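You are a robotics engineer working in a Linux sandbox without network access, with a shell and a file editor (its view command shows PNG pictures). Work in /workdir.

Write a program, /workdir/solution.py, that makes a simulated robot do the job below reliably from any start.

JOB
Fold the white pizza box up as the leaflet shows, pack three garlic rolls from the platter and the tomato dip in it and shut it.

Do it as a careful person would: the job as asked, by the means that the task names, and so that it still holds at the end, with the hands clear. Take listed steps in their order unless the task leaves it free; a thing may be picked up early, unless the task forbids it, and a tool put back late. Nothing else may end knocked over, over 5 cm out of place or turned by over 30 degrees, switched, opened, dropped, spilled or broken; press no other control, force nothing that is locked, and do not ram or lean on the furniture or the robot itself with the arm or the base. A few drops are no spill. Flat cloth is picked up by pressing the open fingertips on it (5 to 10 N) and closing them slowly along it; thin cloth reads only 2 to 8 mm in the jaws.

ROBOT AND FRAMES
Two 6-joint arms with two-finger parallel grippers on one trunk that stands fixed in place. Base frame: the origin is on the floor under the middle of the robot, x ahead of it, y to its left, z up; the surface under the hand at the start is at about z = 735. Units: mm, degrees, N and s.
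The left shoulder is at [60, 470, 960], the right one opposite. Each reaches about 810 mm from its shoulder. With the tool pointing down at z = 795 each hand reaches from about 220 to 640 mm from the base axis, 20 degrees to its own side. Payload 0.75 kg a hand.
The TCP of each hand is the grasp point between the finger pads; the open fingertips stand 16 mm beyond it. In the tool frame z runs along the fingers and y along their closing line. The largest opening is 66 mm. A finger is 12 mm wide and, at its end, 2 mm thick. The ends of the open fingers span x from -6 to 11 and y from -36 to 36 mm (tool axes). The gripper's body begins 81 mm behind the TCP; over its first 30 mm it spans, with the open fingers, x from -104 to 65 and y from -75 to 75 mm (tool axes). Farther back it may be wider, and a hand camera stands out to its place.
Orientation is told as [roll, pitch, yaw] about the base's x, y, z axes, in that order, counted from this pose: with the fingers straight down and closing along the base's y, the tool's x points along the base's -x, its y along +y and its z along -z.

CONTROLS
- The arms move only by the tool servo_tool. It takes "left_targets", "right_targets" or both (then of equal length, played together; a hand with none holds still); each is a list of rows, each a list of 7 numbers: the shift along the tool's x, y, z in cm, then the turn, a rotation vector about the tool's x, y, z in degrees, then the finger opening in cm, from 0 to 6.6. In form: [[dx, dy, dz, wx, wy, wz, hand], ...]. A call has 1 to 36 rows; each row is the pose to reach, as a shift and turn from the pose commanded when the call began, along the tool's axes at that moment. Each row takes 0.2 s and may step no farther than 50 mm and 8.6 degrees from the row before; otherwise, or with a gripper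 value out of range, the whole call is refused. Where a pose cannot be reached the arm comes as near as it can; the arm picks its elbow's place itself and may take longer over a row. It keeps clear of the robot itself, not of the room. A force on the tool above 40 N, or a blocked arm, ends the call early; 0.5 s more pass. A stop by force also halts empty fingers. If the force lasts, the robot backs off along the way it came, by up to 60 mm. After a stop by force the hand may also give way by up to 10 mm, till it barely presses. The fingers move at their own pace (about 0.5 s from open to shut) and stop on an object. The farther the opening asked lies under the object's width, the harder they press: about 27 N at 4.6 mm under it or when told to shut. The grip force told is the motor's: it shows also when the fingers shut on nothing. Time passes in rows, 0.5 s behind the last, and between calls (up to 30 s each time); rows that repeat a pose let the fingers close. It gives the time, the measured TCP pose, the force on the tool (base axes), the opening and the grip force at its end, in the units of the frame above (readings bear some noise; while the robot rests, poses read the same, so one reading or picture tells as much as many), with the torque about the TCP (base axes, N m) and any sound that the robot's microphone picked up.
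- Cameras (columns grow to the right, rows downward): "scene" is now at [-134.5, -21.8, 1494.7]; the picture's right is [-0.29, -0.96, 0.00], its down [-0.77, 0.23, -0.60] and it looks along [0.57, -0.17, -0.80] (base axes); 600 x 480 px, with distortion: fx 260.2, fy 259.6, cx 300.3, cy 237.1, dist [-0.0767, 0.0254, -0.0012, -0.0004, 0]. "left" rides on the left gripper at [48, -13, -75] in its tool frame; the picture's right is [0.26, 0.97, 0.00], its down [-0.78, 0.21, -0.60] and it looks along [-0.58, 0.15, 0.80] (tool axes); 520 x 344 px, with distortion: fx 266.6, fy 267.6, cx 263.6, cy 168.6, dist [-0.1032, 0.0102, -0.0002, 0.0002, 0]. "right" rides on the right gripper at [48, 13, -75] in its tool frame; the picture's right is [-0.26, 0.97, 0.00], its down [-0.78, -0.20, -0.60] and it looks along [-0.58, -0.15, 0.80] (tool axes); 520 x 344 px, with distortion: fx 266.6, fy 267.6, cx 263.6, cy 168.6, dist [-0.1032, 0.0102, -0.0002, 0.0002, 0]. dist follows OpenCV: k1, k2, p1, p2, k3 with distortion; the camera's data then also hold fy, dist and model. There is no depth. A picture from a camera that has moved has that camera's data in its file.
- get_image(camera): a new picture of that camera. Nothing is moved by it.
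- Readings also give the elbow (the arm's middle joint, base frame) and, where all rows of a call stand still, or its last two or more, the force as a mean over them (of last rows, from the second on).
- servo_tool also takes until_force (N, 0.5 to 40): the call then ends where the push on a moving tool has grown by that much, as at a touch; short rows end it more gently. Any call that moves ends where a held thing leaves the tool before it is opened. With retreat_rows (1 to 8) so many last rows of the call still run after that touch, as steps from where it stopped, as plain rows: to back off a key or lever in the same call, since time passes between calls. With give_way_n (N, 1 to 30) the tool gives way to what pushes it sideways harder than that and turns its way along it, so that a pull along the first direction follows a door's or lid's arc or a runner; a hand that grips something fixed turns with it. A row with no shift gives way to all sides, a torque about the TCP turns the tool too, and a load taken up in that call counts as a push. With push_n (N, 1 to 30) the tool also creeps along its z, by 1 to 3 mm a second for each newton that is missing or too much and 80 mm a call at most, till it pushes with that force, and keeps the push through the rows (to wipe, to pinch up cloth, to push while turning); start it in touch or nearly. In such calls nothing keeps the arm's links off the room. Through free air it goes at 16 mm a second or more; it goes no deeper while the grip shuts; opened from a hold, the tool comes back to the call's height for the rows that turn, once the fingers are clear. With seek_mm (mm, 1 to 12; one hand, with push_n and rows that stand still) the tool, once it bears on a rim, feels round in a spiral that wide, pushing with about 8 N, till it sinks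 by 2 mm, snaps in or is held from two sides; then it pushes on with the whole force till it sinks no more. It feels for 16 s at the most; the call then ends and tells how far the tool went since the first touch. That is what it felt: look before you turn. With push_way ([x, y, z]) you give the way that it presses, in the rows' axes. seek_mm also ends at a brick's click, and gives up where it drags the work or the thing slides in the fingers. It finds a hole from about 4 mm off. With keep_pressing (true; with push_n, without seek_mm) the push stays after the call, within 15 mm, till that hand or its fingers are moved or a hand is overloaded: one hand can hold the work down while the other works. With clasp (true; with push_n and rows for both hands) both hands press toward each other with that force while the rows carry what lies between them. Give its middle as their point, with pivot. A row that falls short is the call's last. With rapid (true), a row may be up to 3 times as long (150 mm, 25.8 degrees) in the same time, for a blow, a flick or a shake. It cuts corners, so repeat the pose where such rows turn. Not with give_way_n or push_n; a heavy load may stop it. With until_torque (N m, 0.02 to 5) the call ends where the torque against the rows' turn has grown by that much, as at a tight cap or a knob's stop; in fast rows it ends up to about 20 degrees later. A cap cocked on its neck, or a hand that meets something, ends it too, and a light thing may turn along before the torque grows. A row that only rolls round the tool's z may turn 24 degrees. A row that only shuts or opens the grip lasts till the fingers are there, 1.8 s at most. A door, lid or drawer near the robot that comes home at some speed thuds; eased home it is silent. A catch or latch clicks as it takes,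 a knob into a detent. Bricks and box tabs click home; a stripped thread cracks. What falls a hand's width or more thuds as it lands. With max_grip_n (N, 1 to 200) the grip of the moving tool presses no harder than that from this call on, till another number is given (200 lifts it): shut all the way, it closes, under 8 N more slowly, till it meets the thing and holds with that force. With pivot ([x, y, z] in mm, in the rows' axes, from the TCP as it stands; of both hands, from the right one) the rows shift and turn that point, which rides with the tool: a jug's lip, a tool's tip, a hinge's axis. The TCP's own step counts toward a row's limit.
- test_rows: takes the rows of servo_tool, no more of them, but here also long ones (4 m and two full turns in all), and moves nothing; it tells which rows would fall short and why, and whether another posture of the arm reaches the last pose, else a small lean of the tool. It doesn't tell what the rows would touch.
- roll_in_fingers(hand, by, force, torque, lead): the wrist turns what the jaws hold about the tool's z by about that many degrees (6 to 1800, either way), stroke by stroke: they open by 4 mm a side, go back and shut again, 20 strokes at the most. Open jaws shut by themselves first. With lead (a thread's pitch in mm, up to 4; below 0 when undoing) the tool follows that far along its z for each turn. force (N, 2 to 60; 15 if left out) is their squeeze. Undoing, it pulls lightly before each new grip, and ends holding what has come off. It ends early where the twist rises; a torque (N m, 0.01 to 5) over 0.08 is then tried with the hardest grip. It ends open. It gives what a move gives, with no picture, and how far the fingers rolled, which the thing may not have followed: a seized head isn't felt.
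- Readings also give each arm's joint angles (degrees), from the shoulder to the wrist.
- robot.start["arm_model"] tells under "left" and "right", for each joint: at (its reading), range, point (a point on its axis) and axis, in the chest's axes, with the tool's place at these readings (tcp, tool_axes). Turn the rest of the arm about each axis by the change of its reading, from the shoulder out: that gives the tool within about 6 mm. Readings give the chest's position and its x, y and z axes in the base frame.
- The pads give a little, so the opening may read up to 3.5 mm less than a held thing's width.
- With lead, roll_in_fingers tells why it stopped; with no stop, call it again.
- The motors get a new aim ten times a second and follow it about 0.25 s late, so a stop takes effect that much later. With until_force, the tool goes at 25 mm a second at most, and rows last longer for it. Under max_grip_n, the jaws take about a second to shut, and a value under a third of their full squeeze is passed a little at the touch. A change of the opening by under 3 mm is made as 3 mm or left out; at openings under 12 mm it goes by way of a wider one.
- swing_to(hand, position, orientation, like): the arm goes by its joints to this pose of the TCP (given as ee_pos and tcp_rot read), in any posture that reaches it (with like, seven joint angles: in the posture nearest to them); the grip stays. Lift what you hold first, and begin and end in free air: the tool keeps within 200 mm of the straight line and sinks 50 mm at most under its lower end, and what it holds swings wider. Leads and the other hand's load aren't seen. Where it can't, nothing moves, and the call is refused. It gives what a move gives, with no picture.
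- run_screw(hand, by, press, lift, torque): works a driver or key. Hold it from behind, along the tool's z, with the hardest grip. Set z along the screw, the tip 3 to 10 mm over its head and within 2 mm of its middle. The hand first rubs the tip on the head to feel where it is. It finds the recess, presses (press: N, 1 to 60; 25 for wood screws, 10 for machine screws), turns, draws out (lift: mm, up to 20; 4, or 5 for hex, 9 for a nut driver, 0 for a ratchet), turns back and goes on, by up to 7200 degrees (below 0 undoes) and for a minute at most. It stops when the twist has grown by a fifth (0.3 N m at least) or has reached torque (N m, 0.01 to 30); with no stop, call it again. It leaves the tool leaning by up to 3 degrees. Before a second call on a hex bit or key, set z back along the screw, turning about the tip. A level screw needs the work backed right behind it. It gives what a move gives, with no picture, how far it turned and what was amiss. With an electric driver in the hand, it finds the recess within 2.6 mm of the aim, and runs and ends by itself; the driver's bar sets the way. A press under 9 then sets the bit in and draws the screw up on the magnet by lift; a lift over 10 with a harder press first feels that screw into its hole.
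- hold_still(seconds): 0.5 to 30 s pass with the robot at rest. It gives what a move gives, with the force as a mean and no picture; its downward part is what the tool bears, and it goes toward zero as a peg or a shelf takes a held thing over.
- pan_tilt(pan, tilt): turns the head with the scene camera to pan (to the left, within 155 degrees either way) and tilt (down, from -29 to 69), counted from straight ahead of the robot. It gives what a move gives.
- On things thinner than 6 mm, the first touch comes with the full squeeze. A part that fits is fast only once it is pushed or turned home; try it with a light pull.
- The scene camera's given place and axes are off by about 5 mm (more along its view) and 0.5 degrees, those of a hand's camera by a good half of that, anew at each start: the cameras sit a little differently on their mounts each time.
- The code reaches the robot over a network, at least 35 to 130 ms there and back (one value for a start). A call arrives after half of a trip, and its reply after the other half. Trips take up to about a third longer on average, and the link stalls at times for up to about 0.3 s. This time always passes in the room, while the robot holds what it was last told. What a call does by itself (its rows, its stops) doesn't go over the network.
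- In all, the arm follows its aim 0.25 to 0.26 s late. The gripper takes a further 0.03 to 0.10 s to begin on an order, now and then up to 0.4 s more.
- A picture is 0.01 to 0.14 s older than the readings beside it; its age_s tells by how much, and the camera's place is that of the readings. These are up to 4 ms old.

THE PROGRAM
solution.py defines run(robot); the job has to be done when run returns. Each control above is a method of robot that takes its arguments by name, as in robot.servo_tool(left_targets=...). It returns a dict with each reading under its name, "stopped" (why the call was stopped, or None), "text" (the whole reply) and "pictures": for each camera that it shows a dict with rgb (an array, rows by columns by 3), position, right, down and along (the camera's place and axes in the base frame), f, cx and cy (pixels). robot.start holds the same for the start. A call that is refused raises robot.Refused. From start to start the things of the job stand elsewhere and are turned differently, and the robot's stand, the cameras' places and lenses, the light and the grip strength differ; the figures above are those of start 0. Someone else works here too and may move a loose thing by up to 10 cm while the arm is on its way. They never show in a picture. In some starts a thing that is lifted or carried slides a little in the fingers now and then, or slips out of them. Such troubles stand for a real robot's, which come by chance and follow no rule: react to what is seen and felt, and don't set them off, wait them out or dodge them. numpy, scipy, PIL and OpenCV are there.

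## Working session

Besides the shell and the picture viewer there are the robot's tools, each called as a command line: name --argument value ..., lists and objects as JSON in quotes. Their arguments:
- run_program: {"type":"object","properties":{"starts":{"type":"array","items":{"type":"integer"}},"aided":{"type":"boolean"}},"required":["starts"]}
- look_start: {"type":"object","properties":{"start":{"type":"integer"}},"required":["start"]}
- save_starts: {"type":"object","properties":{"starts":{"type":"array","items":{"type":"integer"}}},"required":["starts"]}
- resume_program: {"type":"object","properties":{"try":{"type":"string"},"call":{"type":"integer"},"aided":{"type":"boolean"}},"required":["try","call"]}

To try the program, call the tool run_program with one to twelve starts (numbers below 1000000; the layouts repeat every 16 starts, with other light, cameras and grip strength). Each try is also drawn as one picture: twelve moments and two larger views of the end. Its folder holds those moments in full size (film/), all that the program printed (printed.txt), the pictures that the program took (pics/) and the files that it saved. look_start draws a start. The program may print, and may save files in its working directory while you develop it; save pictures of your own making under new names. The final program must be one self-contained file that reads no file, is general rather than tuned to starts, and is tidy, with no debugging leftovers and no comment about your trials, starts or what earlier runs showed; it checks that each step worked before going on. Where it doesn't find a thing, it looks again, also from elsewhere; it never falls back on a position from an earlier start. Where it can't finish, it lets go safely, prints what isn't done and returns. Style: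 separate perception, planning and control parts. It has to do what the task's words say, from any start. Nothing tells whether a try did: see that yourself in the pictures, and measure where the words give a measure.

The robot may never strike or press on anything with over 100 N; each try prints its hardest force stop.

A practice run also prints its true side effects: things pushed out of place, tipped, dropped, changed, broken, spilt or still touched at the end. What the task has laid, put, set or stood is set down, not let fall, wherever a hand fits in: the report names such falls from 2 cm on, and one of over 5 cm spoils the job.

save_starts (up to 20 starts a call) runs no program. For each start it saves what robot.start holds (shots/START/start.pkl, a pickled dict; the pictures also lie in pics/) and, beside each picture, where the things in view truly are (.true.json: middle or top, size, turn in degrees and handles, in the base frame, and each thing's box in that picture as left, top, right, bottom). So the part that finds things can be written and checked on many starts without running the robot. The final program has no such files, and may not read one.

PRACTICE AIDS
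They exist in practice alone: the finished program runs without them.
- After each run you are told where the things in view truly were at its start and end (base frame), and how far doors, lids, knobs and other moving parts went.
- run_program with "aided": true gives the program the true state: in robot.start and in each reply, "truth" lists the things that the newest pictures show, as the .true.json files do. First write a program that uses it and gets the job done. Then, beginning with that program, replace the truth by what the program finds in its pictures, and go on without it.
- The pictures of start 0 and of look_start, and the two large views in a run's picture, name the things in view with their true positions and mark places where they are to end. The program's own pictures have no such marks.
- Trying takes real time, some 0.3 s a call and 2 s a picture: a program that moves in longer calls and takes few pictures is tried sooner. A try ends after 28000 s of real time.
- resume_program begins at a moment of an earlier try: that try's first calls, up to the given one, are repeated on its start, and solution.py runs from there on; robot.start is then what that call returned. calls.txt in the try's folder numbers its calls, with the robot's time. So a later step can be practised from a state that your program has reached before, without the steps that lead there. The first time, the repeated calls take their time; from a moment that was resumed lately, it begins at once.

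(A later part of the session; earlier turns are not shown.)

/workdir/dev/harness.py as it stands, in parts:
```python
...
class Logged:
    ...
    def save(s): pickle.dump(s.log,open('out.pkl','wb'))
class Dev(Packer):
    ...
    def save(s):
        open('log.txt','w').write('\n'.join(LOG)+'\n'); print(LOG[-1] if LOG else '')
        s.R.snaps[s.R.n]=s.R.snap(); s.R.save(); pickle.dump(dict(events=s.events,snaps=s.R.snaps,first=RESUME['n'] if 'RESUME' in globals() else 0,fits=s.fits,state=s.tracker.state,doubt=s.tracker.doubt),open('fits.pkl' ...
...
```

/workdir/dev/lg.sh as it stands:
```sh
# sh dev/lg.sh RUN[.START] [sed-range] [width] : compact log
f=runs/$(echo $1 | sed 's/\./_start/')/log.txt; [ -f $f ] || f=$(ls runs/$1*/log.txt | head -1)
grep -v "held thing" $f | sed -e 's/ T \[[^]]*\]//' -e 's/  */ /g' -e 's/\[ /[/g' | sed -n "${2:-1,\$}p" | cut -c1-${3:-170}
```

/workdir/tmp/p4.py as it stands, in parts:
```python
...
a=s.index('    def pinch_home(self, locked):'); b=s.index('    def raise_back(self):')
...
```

run_program --starts '[113,121,108,109,110,111]' --aided false

```text
start 113: the program ran to its end; ended at 1117 s after 586 calls; force stops 0; side effects: none; picture: runs/059_start113/film.png
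truly, at the start (base frame, mm): white pizza box middle [381.0, 103.0, 736.0], turned -139.0 degrees; garlic roll middle [332.0, -466.0, 760.0], turned -107.0 degrees; white pizza box inside top [382.0, 101.0, 738.0], turned -139.0 degrees; garlic roll middle [354.0, -389.0, 760.0], turned -67.0 degrees; garlic roll middle [377.0, -312.0, 760.0], turned -27.0 degrees; tomato dip middle [400.0, -236.0, 760.0], turned -17.0 degrees; platter middle [366.0, -351.0, 741.0], turned -17.0 degrees; white pizza box right side middle [299.0, 32.0, 736.0], turned to -0.0 degrees (shut 90.0, open 0.0); white pizza box right back ear middle [369.0, -49.0, 736.0], turned to 0.0 degrees (shut 90.0, open 0.0); white pizza box back wall middle [451.0, 20.0, 736.0], turned to -0.0 degrees (shut 90.0, open 0.0); white pizza box right front ear middle [229.0, 114.0, 736.0], turned to -0.0 degrees (shut 90.0, open 0.0); white pizza box right lid wing middle [447.0, -124.0, 736.0], turned to 0.0 degrees (shut 90.0, open 0.0); white pizza box front wall middle [311.0, 185.0, 736.0], turned to -0.0 degrees (shut 90.0, open 0.0); white pizza box lid middle [518.0, -58.0, 736.0], turned to 0.0 degrees (shut 90.0, open 0.0); white pizza box left side middle [463.0, 173.0, 736.0], turned to -0.0 degrees (shut 90.0, open 0.0); white pizza box left back ear middle [533.0, 91.0, 736.0], turned to 0.0 degrees (shut 90.0, open 0.0)
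truly, at the end (base frame, mm): white pizza box middle [394.0, 197.0, 736.0], turned 179.0 degrees; white pizza box wall top middle [395.0, 275.0, 789.0], turned to 93.8 degrees (shut 90.0, open 0.0); white pizza box right lid wing middle [320.0, 194.0, 768.0], turned to 100.0 degrees (shut 90.0, open 0.0); white pizza box right side middle [312.0, 198.0, 763.0], turned to 89.8 degrees (shut 90.0, open 0.0); white pizza box lid middle [394.0, 190.0, 788.0], turned to 93.3 degrees (shut 90.0, open 0.0); white pizza box lid flap middle [395.0, 267.0, 765.0], turned to 86.4 degrees (shut 90.0, open 0.0); white pizza box inner wall middle [395.0, 271.0, 763.0], turned to 85.4 degrees (shut 90.0, open 0.0); white pizza box front wall middle [395.0, 278.0, 763.0], turned to 89.5 degrees (shut 90.0, open 0.0); white pizza box back wall middle [392.0, 114.0, 763.0], turned to 87.7 degrees (shut 90.0, open 0.0); white pizza box left side middle [476.0, 195.0, 763.0], turned to 89.8 degrees (shut 90.0, open 0.0); platter middle [366.0, -351.0, 741.0], turned -17.0 degrees
truly, parts that move: white pizza box right side turns from 90 (shut) to 0 (open) degrees: -0 at the start, -0 to 161.8 on the way, 89.8 at the end; white pizza box right back ear turns from 90 (shut) to 0 (open) degrees: 0 at the start, -78.9 to 160.6 on the way, 89.5 at the end; white pizza box back wall turns from 90 (shut) to 0 (open) degrees: -0 at the start, -1.8 to 90.5 on the way, 87.7 at the end; white pizza box right front ear turns from 90 (shut) to 0 (open) degrees: -0 at the start, -78.9 to 161.2 on the way, 89.6 at the end; white pizza box right lid wing turns from 90 (shut) to 0 (open) degrees: 0 at the start, 0 to 172 on the way, 100 at the end; white pizza box front wall turns from 90 (shut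) to 0 (open) degrees: -0 at the start, -0.1 to 90.5 on the way, 89.5 at the end; white pizza box lid turns from 90 (shut) to 0 (open) degrees: 0 at the start, -0.4 to 93.3 on the way, 93.3 at the end; white pizza box left side turns from 90 (shut) to 0 (open) degrees: -0 at the start, -0 to 161.7 on the way, 89.8 at the end
The box is folded, packed and shut.

start 121: the program ran to its end; ended at 676 s after 370 calls; force stops 0; side effects: none; picture: runs/059_start121/film.png
truly, at the start (base frame, mm): white pizza box middle [422.0, 272.0, 736.0], turned -169.0 degrees; garlic roll middle [513.0, -250.0, 760.0], turned -149.0 degrees; white pizza box inside top [423.0, 271.0, 738.0], turned -169.0 degrees; garlic roll middle [434.0, -237.0, 760.0], turned 171.0 degrees; garlic roll middle [592.0, -262.0, 760.0], turned -109.0 degrees; tomato dip middle [671.0, -275.0, 760.0], turned -99.0 degrees; white pizza box right lid wing middle [366.0, 43.0, 736.0], turned to 0.0 degrees (shut 90.0, open 0.0); white pizza box right back ear middle [336.0, 147.0, 736.0], turned to 0.0 degrees (shut 90.0, open 0.0); white pizza box lid middle [462.0, 65.0, 736.0], turned to 0.0 degrees (shut 90.0, open 0.0); white pizza box back wall middle [443.0, 166.0, 736.0], turned to -0.0 degrees (shut 90.0, open 0.0); white pizza box lid flap middle [480.0, -32.0, 736.0], turned to 0.0 degrees (shut 90.0, open 0.0); white pizza box right side middle [316.0, 252.0, 736.0], turned to -0.0 degrees (shut 90.0, open 0.0); white pizza box left lid wing middle [558.0, 79.0, 736.0], turned to 0.0 degrees (shut 90.0, open 0.0); platter middle [552.0, -256.0, 741.0], turned -99.0 degrees; white pizza box left back ear middle [549.0, 187.0, 736.0], turned to 0.0 degrees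 (shut 90.0, open 0.0); white pizza box left side middle [529.0, 292.0, 736.0], turned to -0.0 degrees (shut 90.0, open 0.0)
truly, at the end (base frame, mm): white pizza box middle [390.0, 308.0, 737.0], turned 180.0 degrees; garlic roll middle [513.0, -250.0, 760.0], turned -149.0 degrees; white pizza box inside top [390.0, 306.0, 738.0], turned 180.0 degrees; garlic roll middle [434.0, -237.0, 760.0], turned 171.0 degrees; garlic roll middle [592.0, -262.0, 760.0], turned -109.0 degrees; tomato dip middle [671.0, -275.0, 760.0], turned -99.0 degrees; white pizza box right lid wing middle [296.0, 94.0, 749.0], turned to 38.6 degrees (shut 90.0, open 0.0); white pizza box right back ear middle [338.0, 229.0, 763.0], turned to 87.8 degrees (shut 90.0, open 0.0); white pizza box lid middle [389.0, 96.0, 736.0], turned to 0.0 degrees (shut 90.0, open 0.0); white pizza box lid flap middle [388.0, -2.0, 737.0], turned to 0.2 degrees (shut 90.0, open 0.0); white pizza box back wall middle [389.0, 199.0, 737.0], turned to -0.0 degrees (shut 90.0, open 0.0); white pizza box left back ear middle [442.0, 228.0, 763.0], turned to 88.1 degrees (shut 90.0, open 0.0); white pizza box right side middle [309.0, 308.0, 763.0], turned to 90.4 degrees (shut 90.0, open 0.0); white pizza box left lid wing middle [486.0, 92.0, 737.0], turned to 0.2 degrees (shut 90.0, open 0.0); platter middle [552.0, -256.0, 741.0], turned -99.0 degrees; white pizza box left side middle [471.0, 307.0, 763.0], turned to 90.3 degrees (shut 90.0, open 0.0)
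truly, parts that move: white pizza box right lid wing turns from 90 (shut) to 0 (open) degrees: 0 at the start, 0 to 81.8 on the way, 38.6 at the end; white pizza box right back ear turns from 90 (shut) to 0 (open) degrees: 0 at the start, -78.9 to 162 on the way, 87.8 at the end; white pizza box lid turns from 90 (shut) to 0 (open) degrees: 0 at the start, -0.2 to 1.5 on the way, 0 at the end; white pizza box back wall turns from 90 (shut) to 0 (open) degrees: -0 at the start, -1.5 to 0.7 on the way, -0 at the end; white pizza box lid flap turns from 90 (shut) to 0 (open) degrees: 0 at the start, 0 to 0.2 on the way, 0.2 at the end; white pizza box right side turns from 90 (shut) to 0 (open) degrees: -0 at the start, -0 to 161.8 on the way, 90.4 at the end; white pizza box left lid wing turns from 90 (shut) to 0 (open) degrees: 0 at the start, 0 to 0.2 on the way, 0.2 at the end; white pizza box left back ear turns from 90 (shut) to 0 (open) degrees: 0 at the start, -78.9 to 160.4 on the way, 88.1 at the end
Stopped: the near wing would not bend. Not done: crease the wings and the flap; raise the back wall and the lid; pack the rolls and the dip; shut the lid.

start 108: the program ran to its end; ended at 1215 s after 660 calls; force stops 0; side effects: none; picture: runs/059_start108/film.png
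truly, at the start (base frame, mm): white pizza box middle [378.0, 162.0, 736.0], turned -165.0 degrees; garlic roll middle [408.0, -286.0, 760.0], turned 72.0 degrees; white pizza box inside top [379.0, 161.0, 738.0], turned -165.0 degrees; garlic roll middle [475.0, -244.0, 760.0], turned 32.0 degrees; garlic roll middle [340.0, -329.0, 760.0], turned 112.0 degrees; tomato dip middle [273.0, -372.0, 760.0], turned 122.0 degrees; white pizza box right back ear middle [302.0, 30.0, 736.0], turned to 0.0 degrees (shut 90.0, open 0.0); white pizza box right lid wing middle [340.0, -70.0, 736.0], turned to 0.0 degrees (shut 90.0, open 0.0); white pizza box back wall middle [406.0, 58.0, 736.0], turned to -0.0 degrees (shut 90.0, open 0.0); white pizza box lid middle [433.0, -42.0, 736.0], turned to 0.0 degrees (shut 90.0, open 0.0); white pizza box right side middle [274.0, 134.0, 736.0], turned to -0.0 degrees (shut 90.0, open 0.0); white pizza box lid flap middle [459.0, -137.0, 736.0], turned to 0.0 degrees (shut 90.0, open 0.0); platter middle [374.0, -308.0, 741.0], turned 122.0 degrees; white pizza box left lid wing middle [528.0, -20.0, 736.0], turned to 0.0 degrees (shut 90.0, open 0.0); white pizza box left back ear middle [511.0, 86.0, 736.0], turned to 0.0 degrees (shut 90.0, open 0.0); white pizza box right front ear middle [246.0, 238.0, 736.0], turned to -0.0 degrees (shut 90.0, open 0.0)
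truly, at the end (base frame, mm): white pizza box middle [383.0, 197.0, 736.0], turned 179.0 degrees; white pizza box wall top middle [384.0, 276.0, 789.0], turned to 94.3 degrees (shut 90.0, open 0.0); white pizza box right lid wing middle [310.0, 194.0, 769.0], turned to 99.3 degrees (shut 90.0, open 0.0); white pizza box lid middle [383.0, 190.0, 789.0], turned to 92.8 degrees (shut 90.0, open 0.0); white pizza box right side middle [302.0, 198.0, 763.0], turned to 89.8 degrees (shut 90.0, open 0.0); white pizza box lid flap middle [384.0, 267.0, 766.0], turned to 86.9 degrees (shut 90.0, open 0.0); white pizza box inner wall middle [384.0, 272.0, 763.0], turned to 84.9 degrees (shut 90.0, open 0.0); white pizza box front wall middle [385.0, 279.0, 763.0], turned to 89.5 degrees (shut 90.0, open 0.0); white pizza box back wall middle [382.0, 114.0, 763.0], turned to 87.7 degrees (shut 90.0, open 0.0); white pizza box left side middle [465.0, 196.0, 763.0], turned to 89.8 degrees (shut 90.0, open 0.0); platter middle [374.0, -308.0, 741.0], turned 122.0 degrees; small wash basket middle [646.0, 485.0, 785.0], turned -92.0 degrees; blue t-shirt middle [638.0, 508.0, 783.0], its own corners (two of the hem, then the upper outer ends) [[543.0, 503.0, 742.0], [650.0, 527.0, 741.0], [554.0, 381.0, 751.0], [571.0, 570.0, 740.0]], the middle of its top edge [749.0, 471.0, 743.0], 12% lying open
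truly, parts that move: white pizza box right back ear turns from 90 (shut) to 0 (open) degrees: 0 at the start, -78.9 to 161.7 on the way, 89.5 at the end; white pizza box right lid wing turns from 90 (shut) to 0 (open) degrees: 0 at the start, 0 to 172 on the way, 99.3 at the end; white pizza box back wall turns from 90 (shut) to 0 (open) degrees: -0 at the start, -2.3 to 90.5 on the way, 87.7 at the end; white pizza box lid turns from 90 (shut) to 0 (open) degrees: 0 at the start, -1.3 to 92.8 on the way, 92.8 at the end; white pizza box right side turns from 90 (shut) to 0 (open) degrees: -0 at the start, -0 to 161.7 on the way, 89.8 at the end; white pizza box lid flap turns from 90 (shut) to 0 (open) degrees: 0 at the start, 0 to 109.8 on the way, 86.9 at the end; white pizza box left lid wing turns from 90 (shut) to 0 (open) degrees: 0 at the start, 0 to 172 on the way, 98.5 at the end; white pizza box left back ear turns from 90 (shut) to 0 (open) degrees: 0 at the start, -78.7 to 159.4 on the way, 89.5 at the end
The box is folded, packed and shut.

start 109: the program ran to its end; ended at 1048 s after 565 calls; force stops 2, the hardest at 40 N; side effects: none; picture: runs/059_start109/film.png
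truly, at the start (base frame, mm): white pizza box middle [411.0, 253.0, 736.0], turned -149.0 degrees; garlic roll middle [561.0, -308.0, 760.0], turned 132.0 degrees; white pizza box inside top [412.0, 252.0, 738.0], turned -149.0 degrees; garlic roll middle [660.0, -182.0, 760.0], turned 52.0 degrees; garlic roll middle [611.0, -245.0, 760.0], turned 92.0 degrees; tomato dip middle [512.0, -371.0, 760.0], turned 142.0 degrees; white pizza box right back ear middle [374.0, 105.0, 736.0], turned to 0.0 degrees (shut 90.0, open 0.0); white pizza box back wall middle [467.0, 160.0, 736.0], turned to -0.0 degrees (shut 90.0, open 0.0); white pizza box right side middle [318.0, 197.0, 736.0], turned to -0.0 degrees (shut 90.0, open 0.0); white pizza box right lid wing middle [438.0, 19.0, 736.0], turned to 0.0 degrees (shut 90.0, open 0.0); white pizza box lid middle [520.0, 72.0, 736.0], turned to 0.0 degrees (shut 90.0, open 0.0); white pizza box left back ear middle [559.0, 217.0, 736.0], turned to 0.0 degrees (shut 90.0, open 0.0); white pizza box left lid wing middle [605.0, 120.0, 736.0], turned to 0.0 degrees (shut 90.0, open 0.0); white pizza box left side middle [503.0, 309.0, 736.0], turned to -0.0 degrees (shut 90.0, open 0.0); white pizza box right front ear middle [263.0, 289.0, 736.0], turned to -0.0 degrees (shut 90.0, open 0.0); white pizza box lid flap middle [571.0, -12.0, 736.0], turned to 0.0 degrees (shut 90.0, open 0.0)
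truly, at the end (base frame, mm): white pizza box middle [387.0, 201.0, 736.0], turned 180.0 degrees; white pizza box wall top middle [388.0, 280.0, 789.0], turned to 94.8 degrees (shut 90.0, open 0.0); white pizza box right lid wing middle [314.0, 198.0, 768.0], turned to 99.8 degrees (shut 90.0, open 0.0); white pizza box right side middle [306.0, 202.0, 763.0], turned to 89.8 degrees (shut 90.0, open 0.0); white pizza box lid middle [387.0, 194.0, 789.0], turned to 92.9 degrees (shut 90.0, open 0.0); white pizza box lid flap middle [388.0, 271.0, 766.0], turned to 86.8 degrees (shut 90.0, open 0.0); white pizza box inner wall middle [388.0, 276.0, 763.0], turned to 84.4 degrees (shut 90.0, open 0.0); white pizza box front wall middle [388.0, 283.0, 763.0], turned to 89.5 degrees (shut 90.0, open 0.0); white pizza box back wall middle [387.0, 118.0, 763.0], turned to 87.7 degrees (shut 90.0, open 0.0); white pizza box left side middle [469.0, 201.0, 763.0], turned to 89.8 degrees (shut 90.0, open 0.0); platter middle [586.0, -276.0, 741.0], turned 142.0 degrees
truly, parts that move: white pizza box right back ear turns from 90 (shut) to 0 (open) degrees: 0 at the start, -78.9 to 161.8 on the way, 89.5 at the end; white pizza box back wall turns from 90 (shut) to 0 (open) degrees: -0 at the start, -6.3 to 90.5 on the way, 87.7 at the end; white pizza box right side turns from 90 (shut) to 0 (open) degrees: -0 at the start, -0 to 161.5 on the way, 89.8 at the end; white pizza box right lid wing turns from 90 (shut) to 0 (open) degrees: 0 at the start, 0 to 172 on the way, 99.8 at the end; white pizza box lid turns from 90 (shut) to 0 (open) degrees: 0 at the start, -1.2 to 92.9 on the way, 92.9 at the end; white pizza box left back ear turns from 90 (shut) to 0 (open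) degrees: 0 at the start, -77.9 to 162.4 on the way, 89.5 at the end; white pizza box left lid wing turns from 90 (shut) to 0 (open) degrees: 0 at the start, 0 to 172 on the way, 99.9 at the end; white pizza box left side turns from 90 (shut) to 0 (open) degrees: -0 at the start, -0 to 161 on the way, 89.8 at the end
The box is folded, packed and shut.

start 110: the program ran to its end; ended at 998 s after 540 calls; force stops 0; side effects: none; picture: runs/059_start110/film.png
truly, at the start (base frame, mm): white pizza box middle [452.0, 166.0, 736.0], turned -168.0 degrees; garlic roll middle [445.0, -219.0, 760.0], turned 65.0 degrees; white pizza box inside top [452.0, 164.0, 738.0], turned -168.0 degrees; garlic roll middle [412.0, -291.0, 760.0], turned 105.0 degrees; garlic roll middle [378.0, -364.0, 760.0], turned 145.0 degrees; tomato dip middle [345.0, -436.0, 760.0], turned 155.0 degrees; platter middle [395.0, -327.0, 741.0], turned 155.0 degrees; white pizza box right back ear middle [369.0, 38.0, 736.0], turned to 0.0 degrees (shut 90.0, open 0.0); white pizza box right lid wing middle [401.0, -65.0, 736.0], turned to 0.0 degrees (shut 90.0, open 0.0); white pizza box right side middle [346.0, 143.0, 736.0], turned to -0.0 degrees (shut 90.0, open 0.0); white pizza box back wall middle [474.0, 60.0, 736.0], turned to -0.0 degrees (shut 90.0, open 0.0); white pizza box lid middle [496.0, -41.0, 736.0], turned to 0.0 degrees (shut 90.0, open 0.0); white pizza box lid flap middle [516.0, -137.0, 736.0], turned to 0.0 degrees (shut 90.0, open 0.0); white pizza box right front ear middle [324.0, 248.0, 736.0], turned to -0.0 degrees (shut 90.0, open 0.0); white pizza box left back ear middle [580.0, 83.0, 736.0], turned to 0.0 degrees (shut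 90.0, open 0.0); white pizza box left lid wing middle [592.0, -24.0, 736.0], turned to 0.0 degrees (shut 90.0, open 0.0)
truly, at the end (base frame, mm): white pizza box middle [384.0, 205.0, 736.0], turned -179.0 degrees; white pizza box wall top middle [383.0, 283.0, 789.0], turned to 94.2 degrees (shut 90.0, open 0.0); white pizza box right lid wing middle [310.0, 200.0, 768.0], turned to 99.5 degrees (shut 90.0, open 0.0); white pizza box right side middle [302.0, 204.0, 763.0], turned to 89.8 degrees (shut 90.0, open 0.0); white pizza box lid middle [384.0, 198.0, 788.0], turned to 93.3 degrees (shut 90.0, open 0.0); white pizza box lid flap middle [383.0, 275.0, 765.0], turned to 86.5 degrees (shut 90.0, open 0.0); white pizza box inner wall middle [383.0, 279.0, 763.0], turned to 85.1 degrees (shut 90.0, open 0.0); white pizza box front wall middle [383.0, 287.0, 763.0], turned to 89.5 degrees (shut 90.0, open 0.0); white pizza box back wall middle [385.0, 122.0, 763.0], turned to 87.7 degrees (shut 90.0, open 0.0); white pizza box left side middle [465.0, 206.0, 763.0], turned to 89.8 degrees (shut 90.0, open 0.0); platter middle [395.0, -328.0, 741.0], turned 155.0 degrees
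truly, parts that move: white pizza box right back ear turns from 90 (shut) to 0 (open) degrees: 0 at the start, -78.9 to 162.6 on the way, 89.5 at the end; white pizza box right lid wing turns from 90 (shut) to 0 (open) degrees: 0 at the start, 0 to 172 on the way, 99.5 at the end; white pizza box right side turns from 90 (shut) to 0 (open) degrees: -0 at the start, -0 to 161.7 on the way, 89.8 at the end; white pizza box back wall turns from 90 (shut) to 0 (open) degrees: -0 at the start, -7.1 to 90.5 on the way, 87.7 at the end; white pizza box lid turns from 90 (shut) to 0 (open) degrees: 0 at the start, -1.4 to 93.3 on the way, 93.3 at the end; white pizza box lid flap turns from 90 (shut) to 0 (open) degrees: 0 at the start, 0 to 109.9 on the way, 86.5 at the end; white pizza box right front ear turns from 90 (shut) to 0 (open) degrees: -0 at the start, -78.9 to 160.2 on the way, 89.6 at the end; white pizza box left back ear turns from 90 (shut) to 0 (open) degrees: 0 at the start, -78.9 to 162.7 on the way, 89.5 at the end
The box is folded, packed and shut.

start 111: the program ran to its end; ended at 1058 s after 601 calls; force stops 1, the hardest at 40 N; side effects: none; picture: runs/059_start111/film.png
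truly, at the start (base frame, mm): white pizza box middle [356.0, 196.0, 736.0], turned -158.0 degrees; garlic roll middle [658.0, -260.0, 760.0], turned 1.0 degrees; white pizza box inside top [357.0, 194.0, 738.0], turned -158.0 degrees; garlic roll middle [498.0, -263.0, 760.0], turned 81.0 degrees; garlic roll middle [578.0, -262.0, 760.0], turned 41.0 degrees; tomato dip middle [418.0, -265.0, 760.0], turned 91.0 degrees; white pizza box back wall middle [396.0, 95.0, 736.0], turned to -0.0 degrees (shut 90.0, open 0.0); white pizza box left back ear middle [496.0, 136.0, 736.0], turned to 0.0 degrees (shut 90.0, open 0.0); white pizza box lid middle [435.0, -1.0, 736.0], turned to 0.0 degrees (shut 90.0, open 0.0); white pizza box right back ear middle [296.0, 56.0, 736.0], turned to 0.0 degrees (shut 90.0, open 0.0); white pizza box left side middle [457.0, 236.0, 736.0], turned to -0.0 degrees (shut 90.0, open 0.0); white pizza box left lid wing middle [526.0, 33.0, 736.0], turned to 0.0 degrees (shut 90.0, open 0.0); white pizza box lid flap middle [471.0, -92.0, 736.0], turned to 0.0 degrees (shut 90.0, open 0.0); white pizza box right side middle [256.0, 156.0, 736.0], turned to 0.0 degrees (shut 90.0, open 0.0); white pizza box right lid wing middle [345.0, -40.0, 736.0], turned to 0.0 degrees (shut 90.0, open 0.0); platter middle [538.0, -263.0, 741.0], turned 91.0 degrees
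truly, at the end (base frame, mm): white pizza box middle [422.0, -21.0, 736.0], turned 89.0 degrees; garlic roll middle [395.0, -54.0, 751.0], turned 56.0 degrees; white pizza box inside top [420.0, -21.0, 738.0], turned 89.0 degrees; garlic roll middle [449.0, 8.0, 751.0], turned 79.0 degrees; garlic roll middle [453.0, 11.0, 778.0], turned 112.0 degrees; tomato dip middle [418.0, -265.0, 760.0], turned 91.0 degrees; white pizza box left side middle [421.0, -103.0, 763.0], turned to 89.7 degrees (shut 90.0, open 0.0); white pizza box wall top middle [500.0, -22.0, 789.0], turned to 92.8 degrees (shut 90.0, open 0.0); white pizza box left back ear middle [341.0, -72.0, 763.0], turned to 85.2 degrees (shut 90.0, open 0.0); white pizza box inner wall middle [497.0, -22.0, 763.0], turned to 86.4 degrees (shut 90.0, open 0.0); white pizza box front wall middle [504.0, -22.0, 763.0], turned to 89.5 degrees (shut 90.0, open 0.0); white pizza box left lid wing middle [240.0, -92.0, 827.0], turned to 99.2 degrees (shut 90.0, open 0.0); platter middle [538.0, -263.0, 741.0], turned 91.0 degrees; white pizza box back wall middle [318.0, -20.0, 751.0], turned to 33.1 degrees (shut 90.0, open 0.0); white pizza box right side middle [423.0, 61.0, 763.0], turned to 89.9 degrees (shut 90.0, open 0.0); white pizza box right back ear middle [343.0, 32.0, 763.0], turned to 87.0 degrees (shut 90.0, open 0.0)
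truly, parts that move: white pizza box back wall turns from 90 (shut) to 0 (open) degrees: -0 at the start, -1.5 to 33.5 on the way, 33.1 at the end; white pizza box left back ear turns from 90 (shut) to 0 (open) degrees: 0 at the start, -78.9 to 161 on the way, 85.2 at the end; white pizza box lid turns from 90 (shut) to 0 (open) degrees: 0 at the start, -0.5 to 16.3 on the way, 1.4 at the end; white pizza box right back ear turns from 90 (shut) to 0 (open) degrees: 0 at the start, -78.9 to 160.5 on the way, 87 at the end; white pizza box left side turns from 90 (shut) to 0 (open) degrees: -0 at the start, -0 to 161.4 on the way, 89.7 at the end; white pizza box left lid wing turns from 90 (shut) to 0 (open) degrees: 0 at the start, 0 to 172 on the way, 99.2 at the end; white pizza box lid flap turns from 90 (shut) to 0 (open) degrees: 0 at the start, 0 to 96.1 on the way, 43.7 at the end; white pizza box right side turns from 90 (shut) to 0 (open) degrees: 0 at the start, 0 to 161.9 on the way, 89.9 at the end
Stopped: no further garlic roll was found. Not done: pack the rolls and the dip; shut the lid.
```

```bash
cd /workdir; cat dev/offline.py; ls runs/059_start121/pics | grep png | tail -30 | tr '\n' ' '; ls runs/059_start111/pics | grep png | tail -50 | tr '\n' ' '
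```

```text
# offline.py RUN: follow the box through the saved pictures of a stripped run
exec(open('dev/vis.py').read())
def setup(run):
    d=rundir(run); N=int(d.split('start')[1]); st=pickle.load(open(f'shots/{N}/start.pkl','rb'))
    M=Motion(None,st); T=Tracker(None,M.arms); mount={}
    for h in HANDS:
        T.see_fingers(h,st['pictures'][h]); v=View(st['pictures'][h]); r=M.arms[h].reading
        mount[h]=(r.axes.T@(v.place-r.place),r.axes.T@v.axes)
    def picture(n,cam='left'):
        p=json.load(open(f'{d}/pics/{n:03d}_{cam}.json')); p['rgb']=np.array(Image.open(f'{d}/pics/{n:03d}_{cam}.png').convert('RGB'))
        if cam!='scene':
            v=View(p); ax=Rotation.from_matrix(v.axes@mount[cam][1].T).as_matrix(); pl=v.place-ax@mount[cam][0]; a=M.arms[cam]
            a.reading=Pose(pl,ax,66); a.joints=a.chain.inverse(pl,ax,a.joints)[0]; a.goal=a.pose
        class R:
            def get_image(s,camera): return dict(pictures={camera:p})
        T.robot=R(); return p
    M.arms['right'].joints=M.arms['right'].joints_for(PARKED['right'])[0]
    return d,st,M,T,picture
127_left.png 132_left.png 155_left.png 157_left.png 170_left.png 176_left.png 190_left.png 203_left.png 215_left.png 228_left.png 231_left.png 235_left.png 244_left.png 252_left.png 261_left.png 264_left.png 266_right.png 272_left.png 292_left.png 329_left.png 337_left.png 339_left.png 348_left.png 360_left.png 368_left.png 377_left.png 385_left.png 394_left.png 404_left.png 415_left.png 412_left.png 415_left.png 427_left.png 437_left.png 440_left.png 444_left.png 469_left.png 472_left.png 479_left.png 481_left.png 485_left.png 500_left.png 502_left.png 513_left.png 524_left.png 533_left.png 536_left.png 544_left.png 549_right.png 562_left.png 564_left.png 571_left.png 574_right.png 575_scene.png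 578_right.png 580_right.png 587_right.png 593_right.png 594_scene.png 597_right.png 599_right.png 605_right.png 611_right.png 612_scene.png 615_right.png 617_right.png 623_right.png 629_right.png 630_scene.png 632_right.png 634_right.png 636_right.png 639_right.png 642_right.png 643_scene.png 645_right.png 647_right.png 649_right.png 651_right.png 653_right.png 
```

View /workdir/runs/059_start121/film.png

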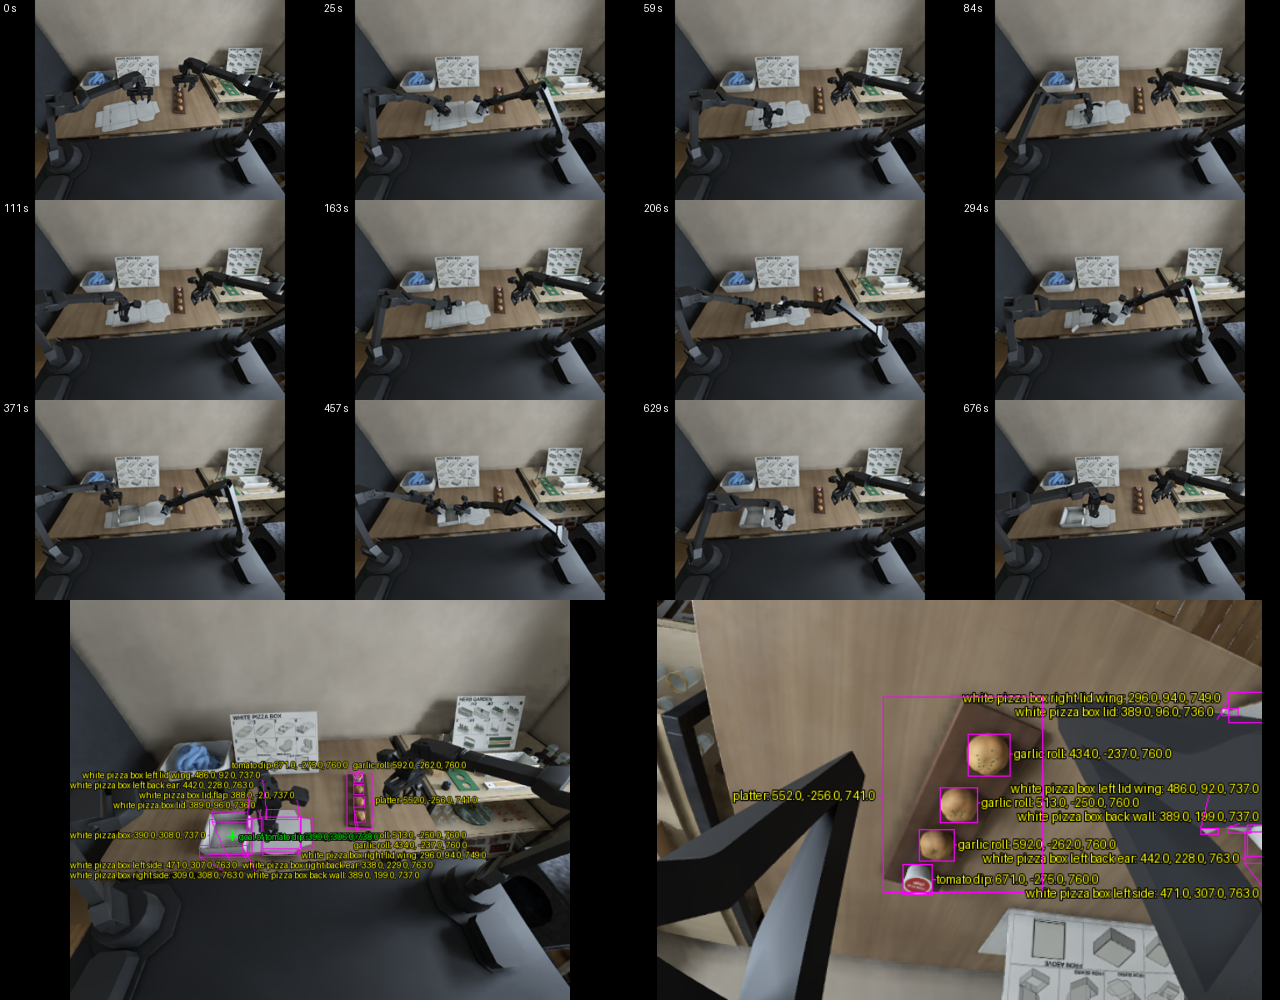

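View /workdir/runs/059_start111/film.png

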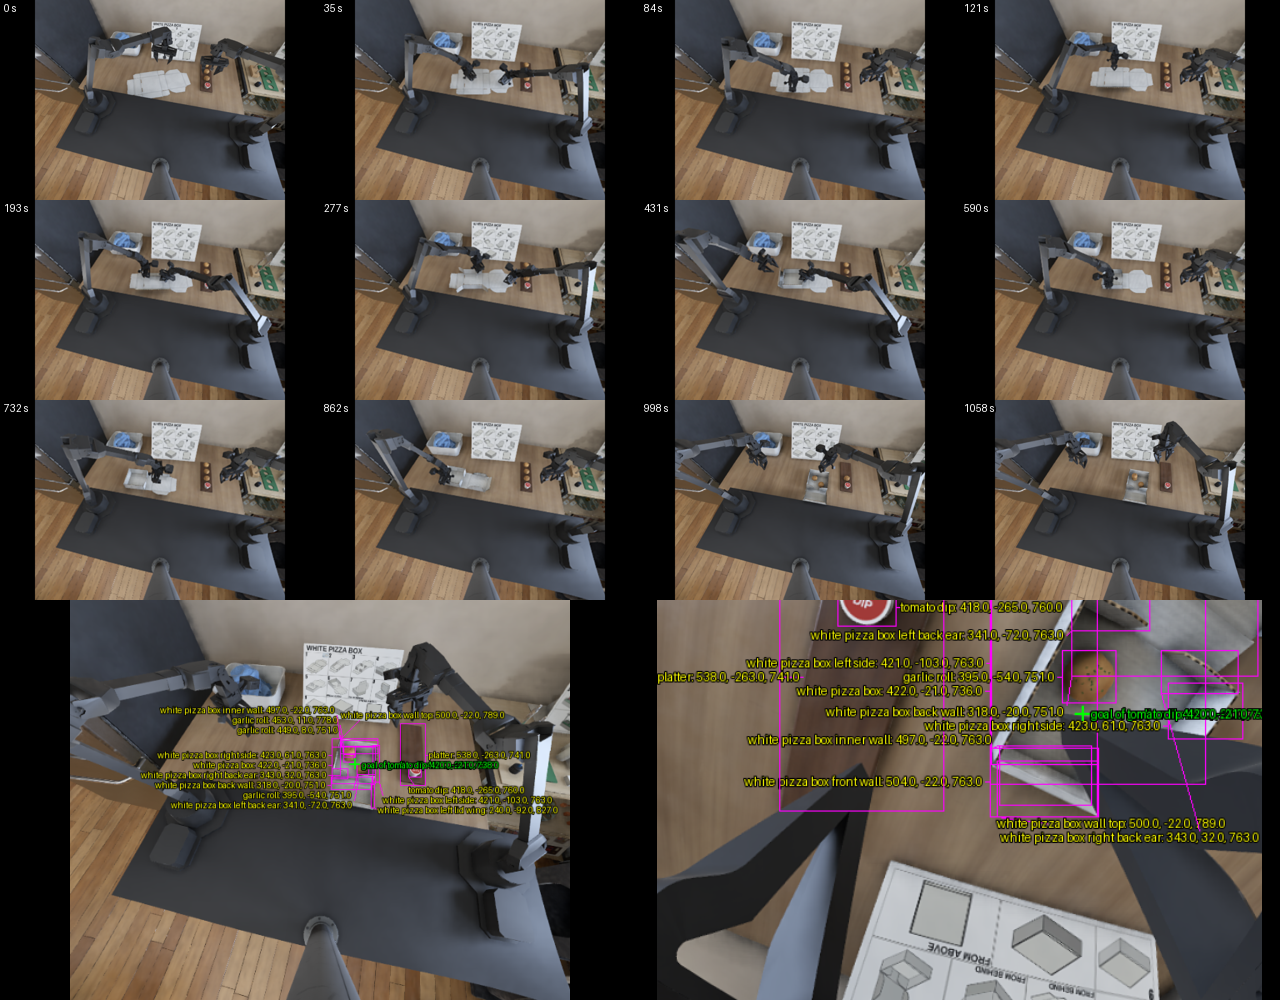

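```bash
cd /workdir && python3 - <<'EOF'
from PIL import Image, ImageDraw
d='runs/059_start111/pics/'
ims=[]
for n in ('594_scene','612_scene','630_scene','643_scene'):
    im=Image.open(d+n+'.png').convert('RGB').crop((270,120,430,270)).resize((480,450),Image.BICUBIC); ImageDraw.Draw(im).text((3,3),n,fill=(255,255,0)); ims.append(im)
S=Image.new('RGB',(1920,450+2*318))
for i,im in enumerate(ims): S.paste(im,(480*i,0))
for i,n in enumerate(('574_right','593_right','611_right','629_right','642_right','587_right','605_right','623_right')):
    im=Image.open(d+n+'.png').convert('RGB').resize((480,318)); ImageDraw.Draw(im).text((3,3),n,fill=(255,255,0)); S.paste(im,(480*(i%4),450+318*(i//4)))
S.save('tmp/a.jpg',quality=90)
d='runs/059_start121/pics/'
S=Image.new('RGB',(1560,344*3))
for i,n in enumerate(('339','348','360','368','377','385','394','404','415')):
    im=Image.open(d+n+'_left.png').convert('RGB'); ImageDraw.Draw(im).text((3,3),n,fill=(255,255,0)); S.paste(im,(520*(i%3),344*(i//3)))
S.save('tmp/b.jpg',quality=90)
EOF
sh dev/lg.sh 047.48 | sed -n '/## 6/,/## 7/p'
```

```text
## 6 raise the back wall and the lid n=400 t=740
402 744s inspect fit 148 0.78 d(1,-2,0) | (387,344,-2) P~51
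405 751s pinch tip [-80 8 22] F [0 1 6] g 2/26 | (386,344,-2) P~51
406 754s carried tip [-80 9 22] F [-2 4 7] g 2/26 | (383,203,0 z2 t1) P~51
409 760s inspect fit 157 0.77 d(2,-0,-0) | (383,203,0) P~51
412 766s hold tip [1 67 55] F [0 0 24] g 0/20 | (383,203,0) P~51
414 769s over flap fit 66 0.81 d(1,-1,-0) | (383,203,0) P=50
416 775s pinch tip [2 -292 15] F [-2 0 0] g 2/14 | (383,203,0) P=56
417 780s lifted tip [6 -195 191] F [-6 -7 -1] g 2/14 | (383,203,-1 z4 t2) L=11 P=24
419 784s let tip [2 -308 123] F [2 2 0] g 46/0 | (384,203,0) P=46
420 786s under tip [-4 -253 53] F [-2 -2 2] g 66/0 | (384,203,0) P=46
421 794s up tip [1 -28 223] F [-3 -5 1] g 66/0 | (384,203,0) L=16 P=46
426 805s inspect fit 139 0.70 d(1,-0,1) | (383,204,-1) B=33 P~44
## 7 pack the rolls and the dip n=426 t=805
```

View /workdir/tmp/a.jpg

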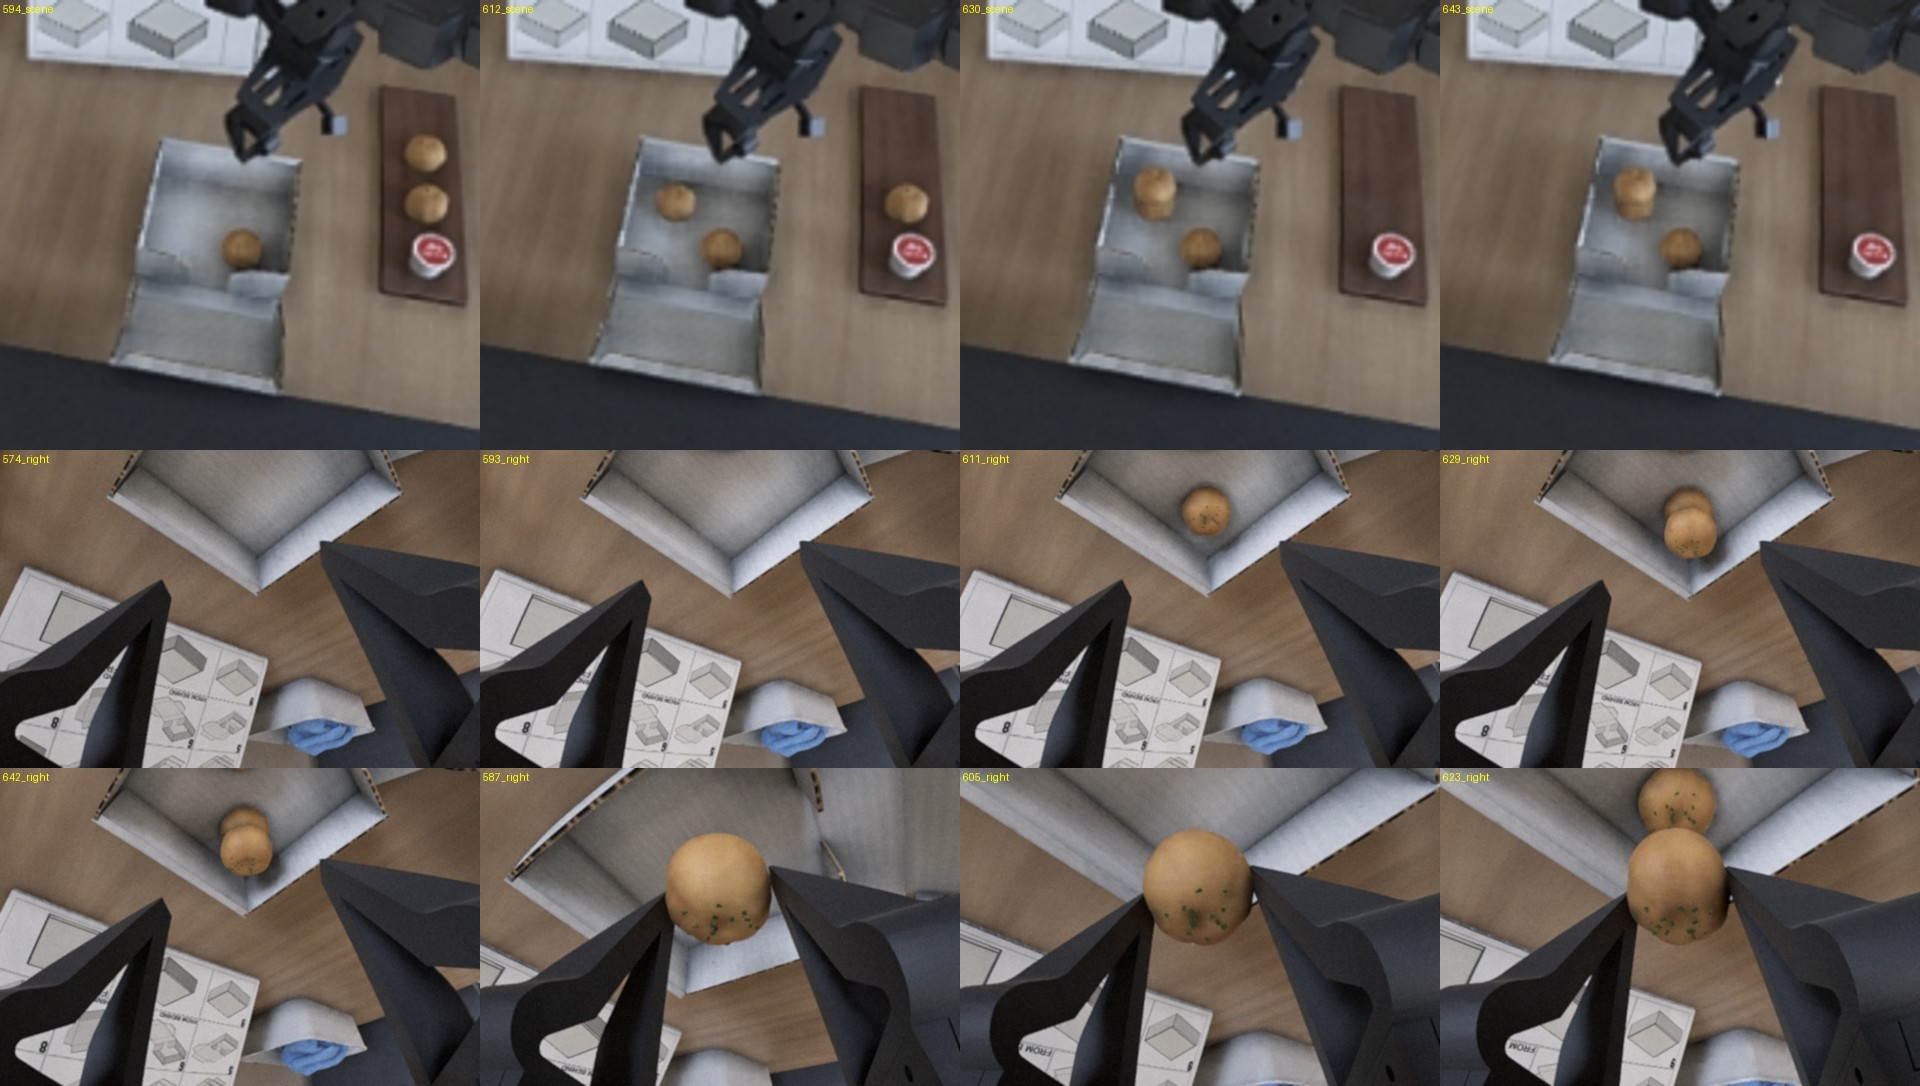

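View /workdir/tmp/b.jpg

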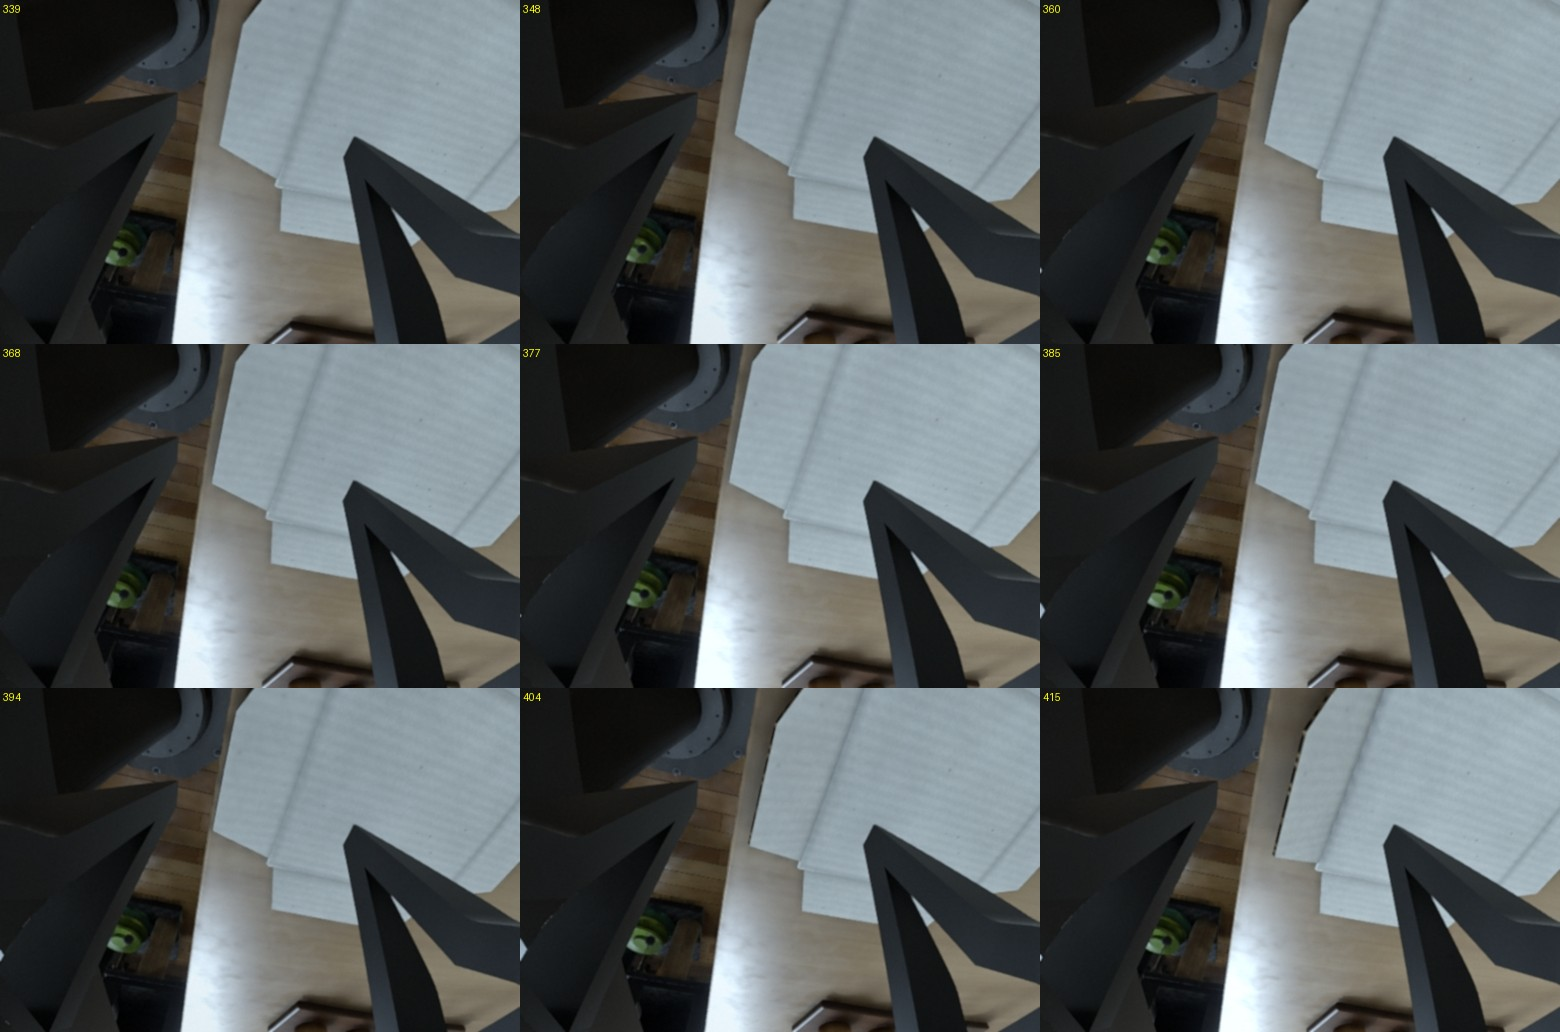

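save_starts --starts '[111,121,108,109,110,113]'

```text
shots/111: start.pkl, pics/000_scene.true.json, pics/000_right.true.json, pics/000_left.true.json
shots/121: start.pkl, pics/000_scene.true.json, pics/000_right.true.json, pics/000_left.true.json
shots/108: start.pkl, pics/000_scene.true.json, pics/000_right.true.json, pics/000_left.true.json
shots/109: start.pkl, pics/000_scene.true.json, pics/000_right.true.json, pics/000_left.true.json
shots/110: start.pkl, pics/000_scene.true.json, pics/000_right.true.json, pics/000_left.true.json
shots/113: start.pkl, pics/000_scene.true.json, pics/000_right.true.json, pics/000_left.true.json
```

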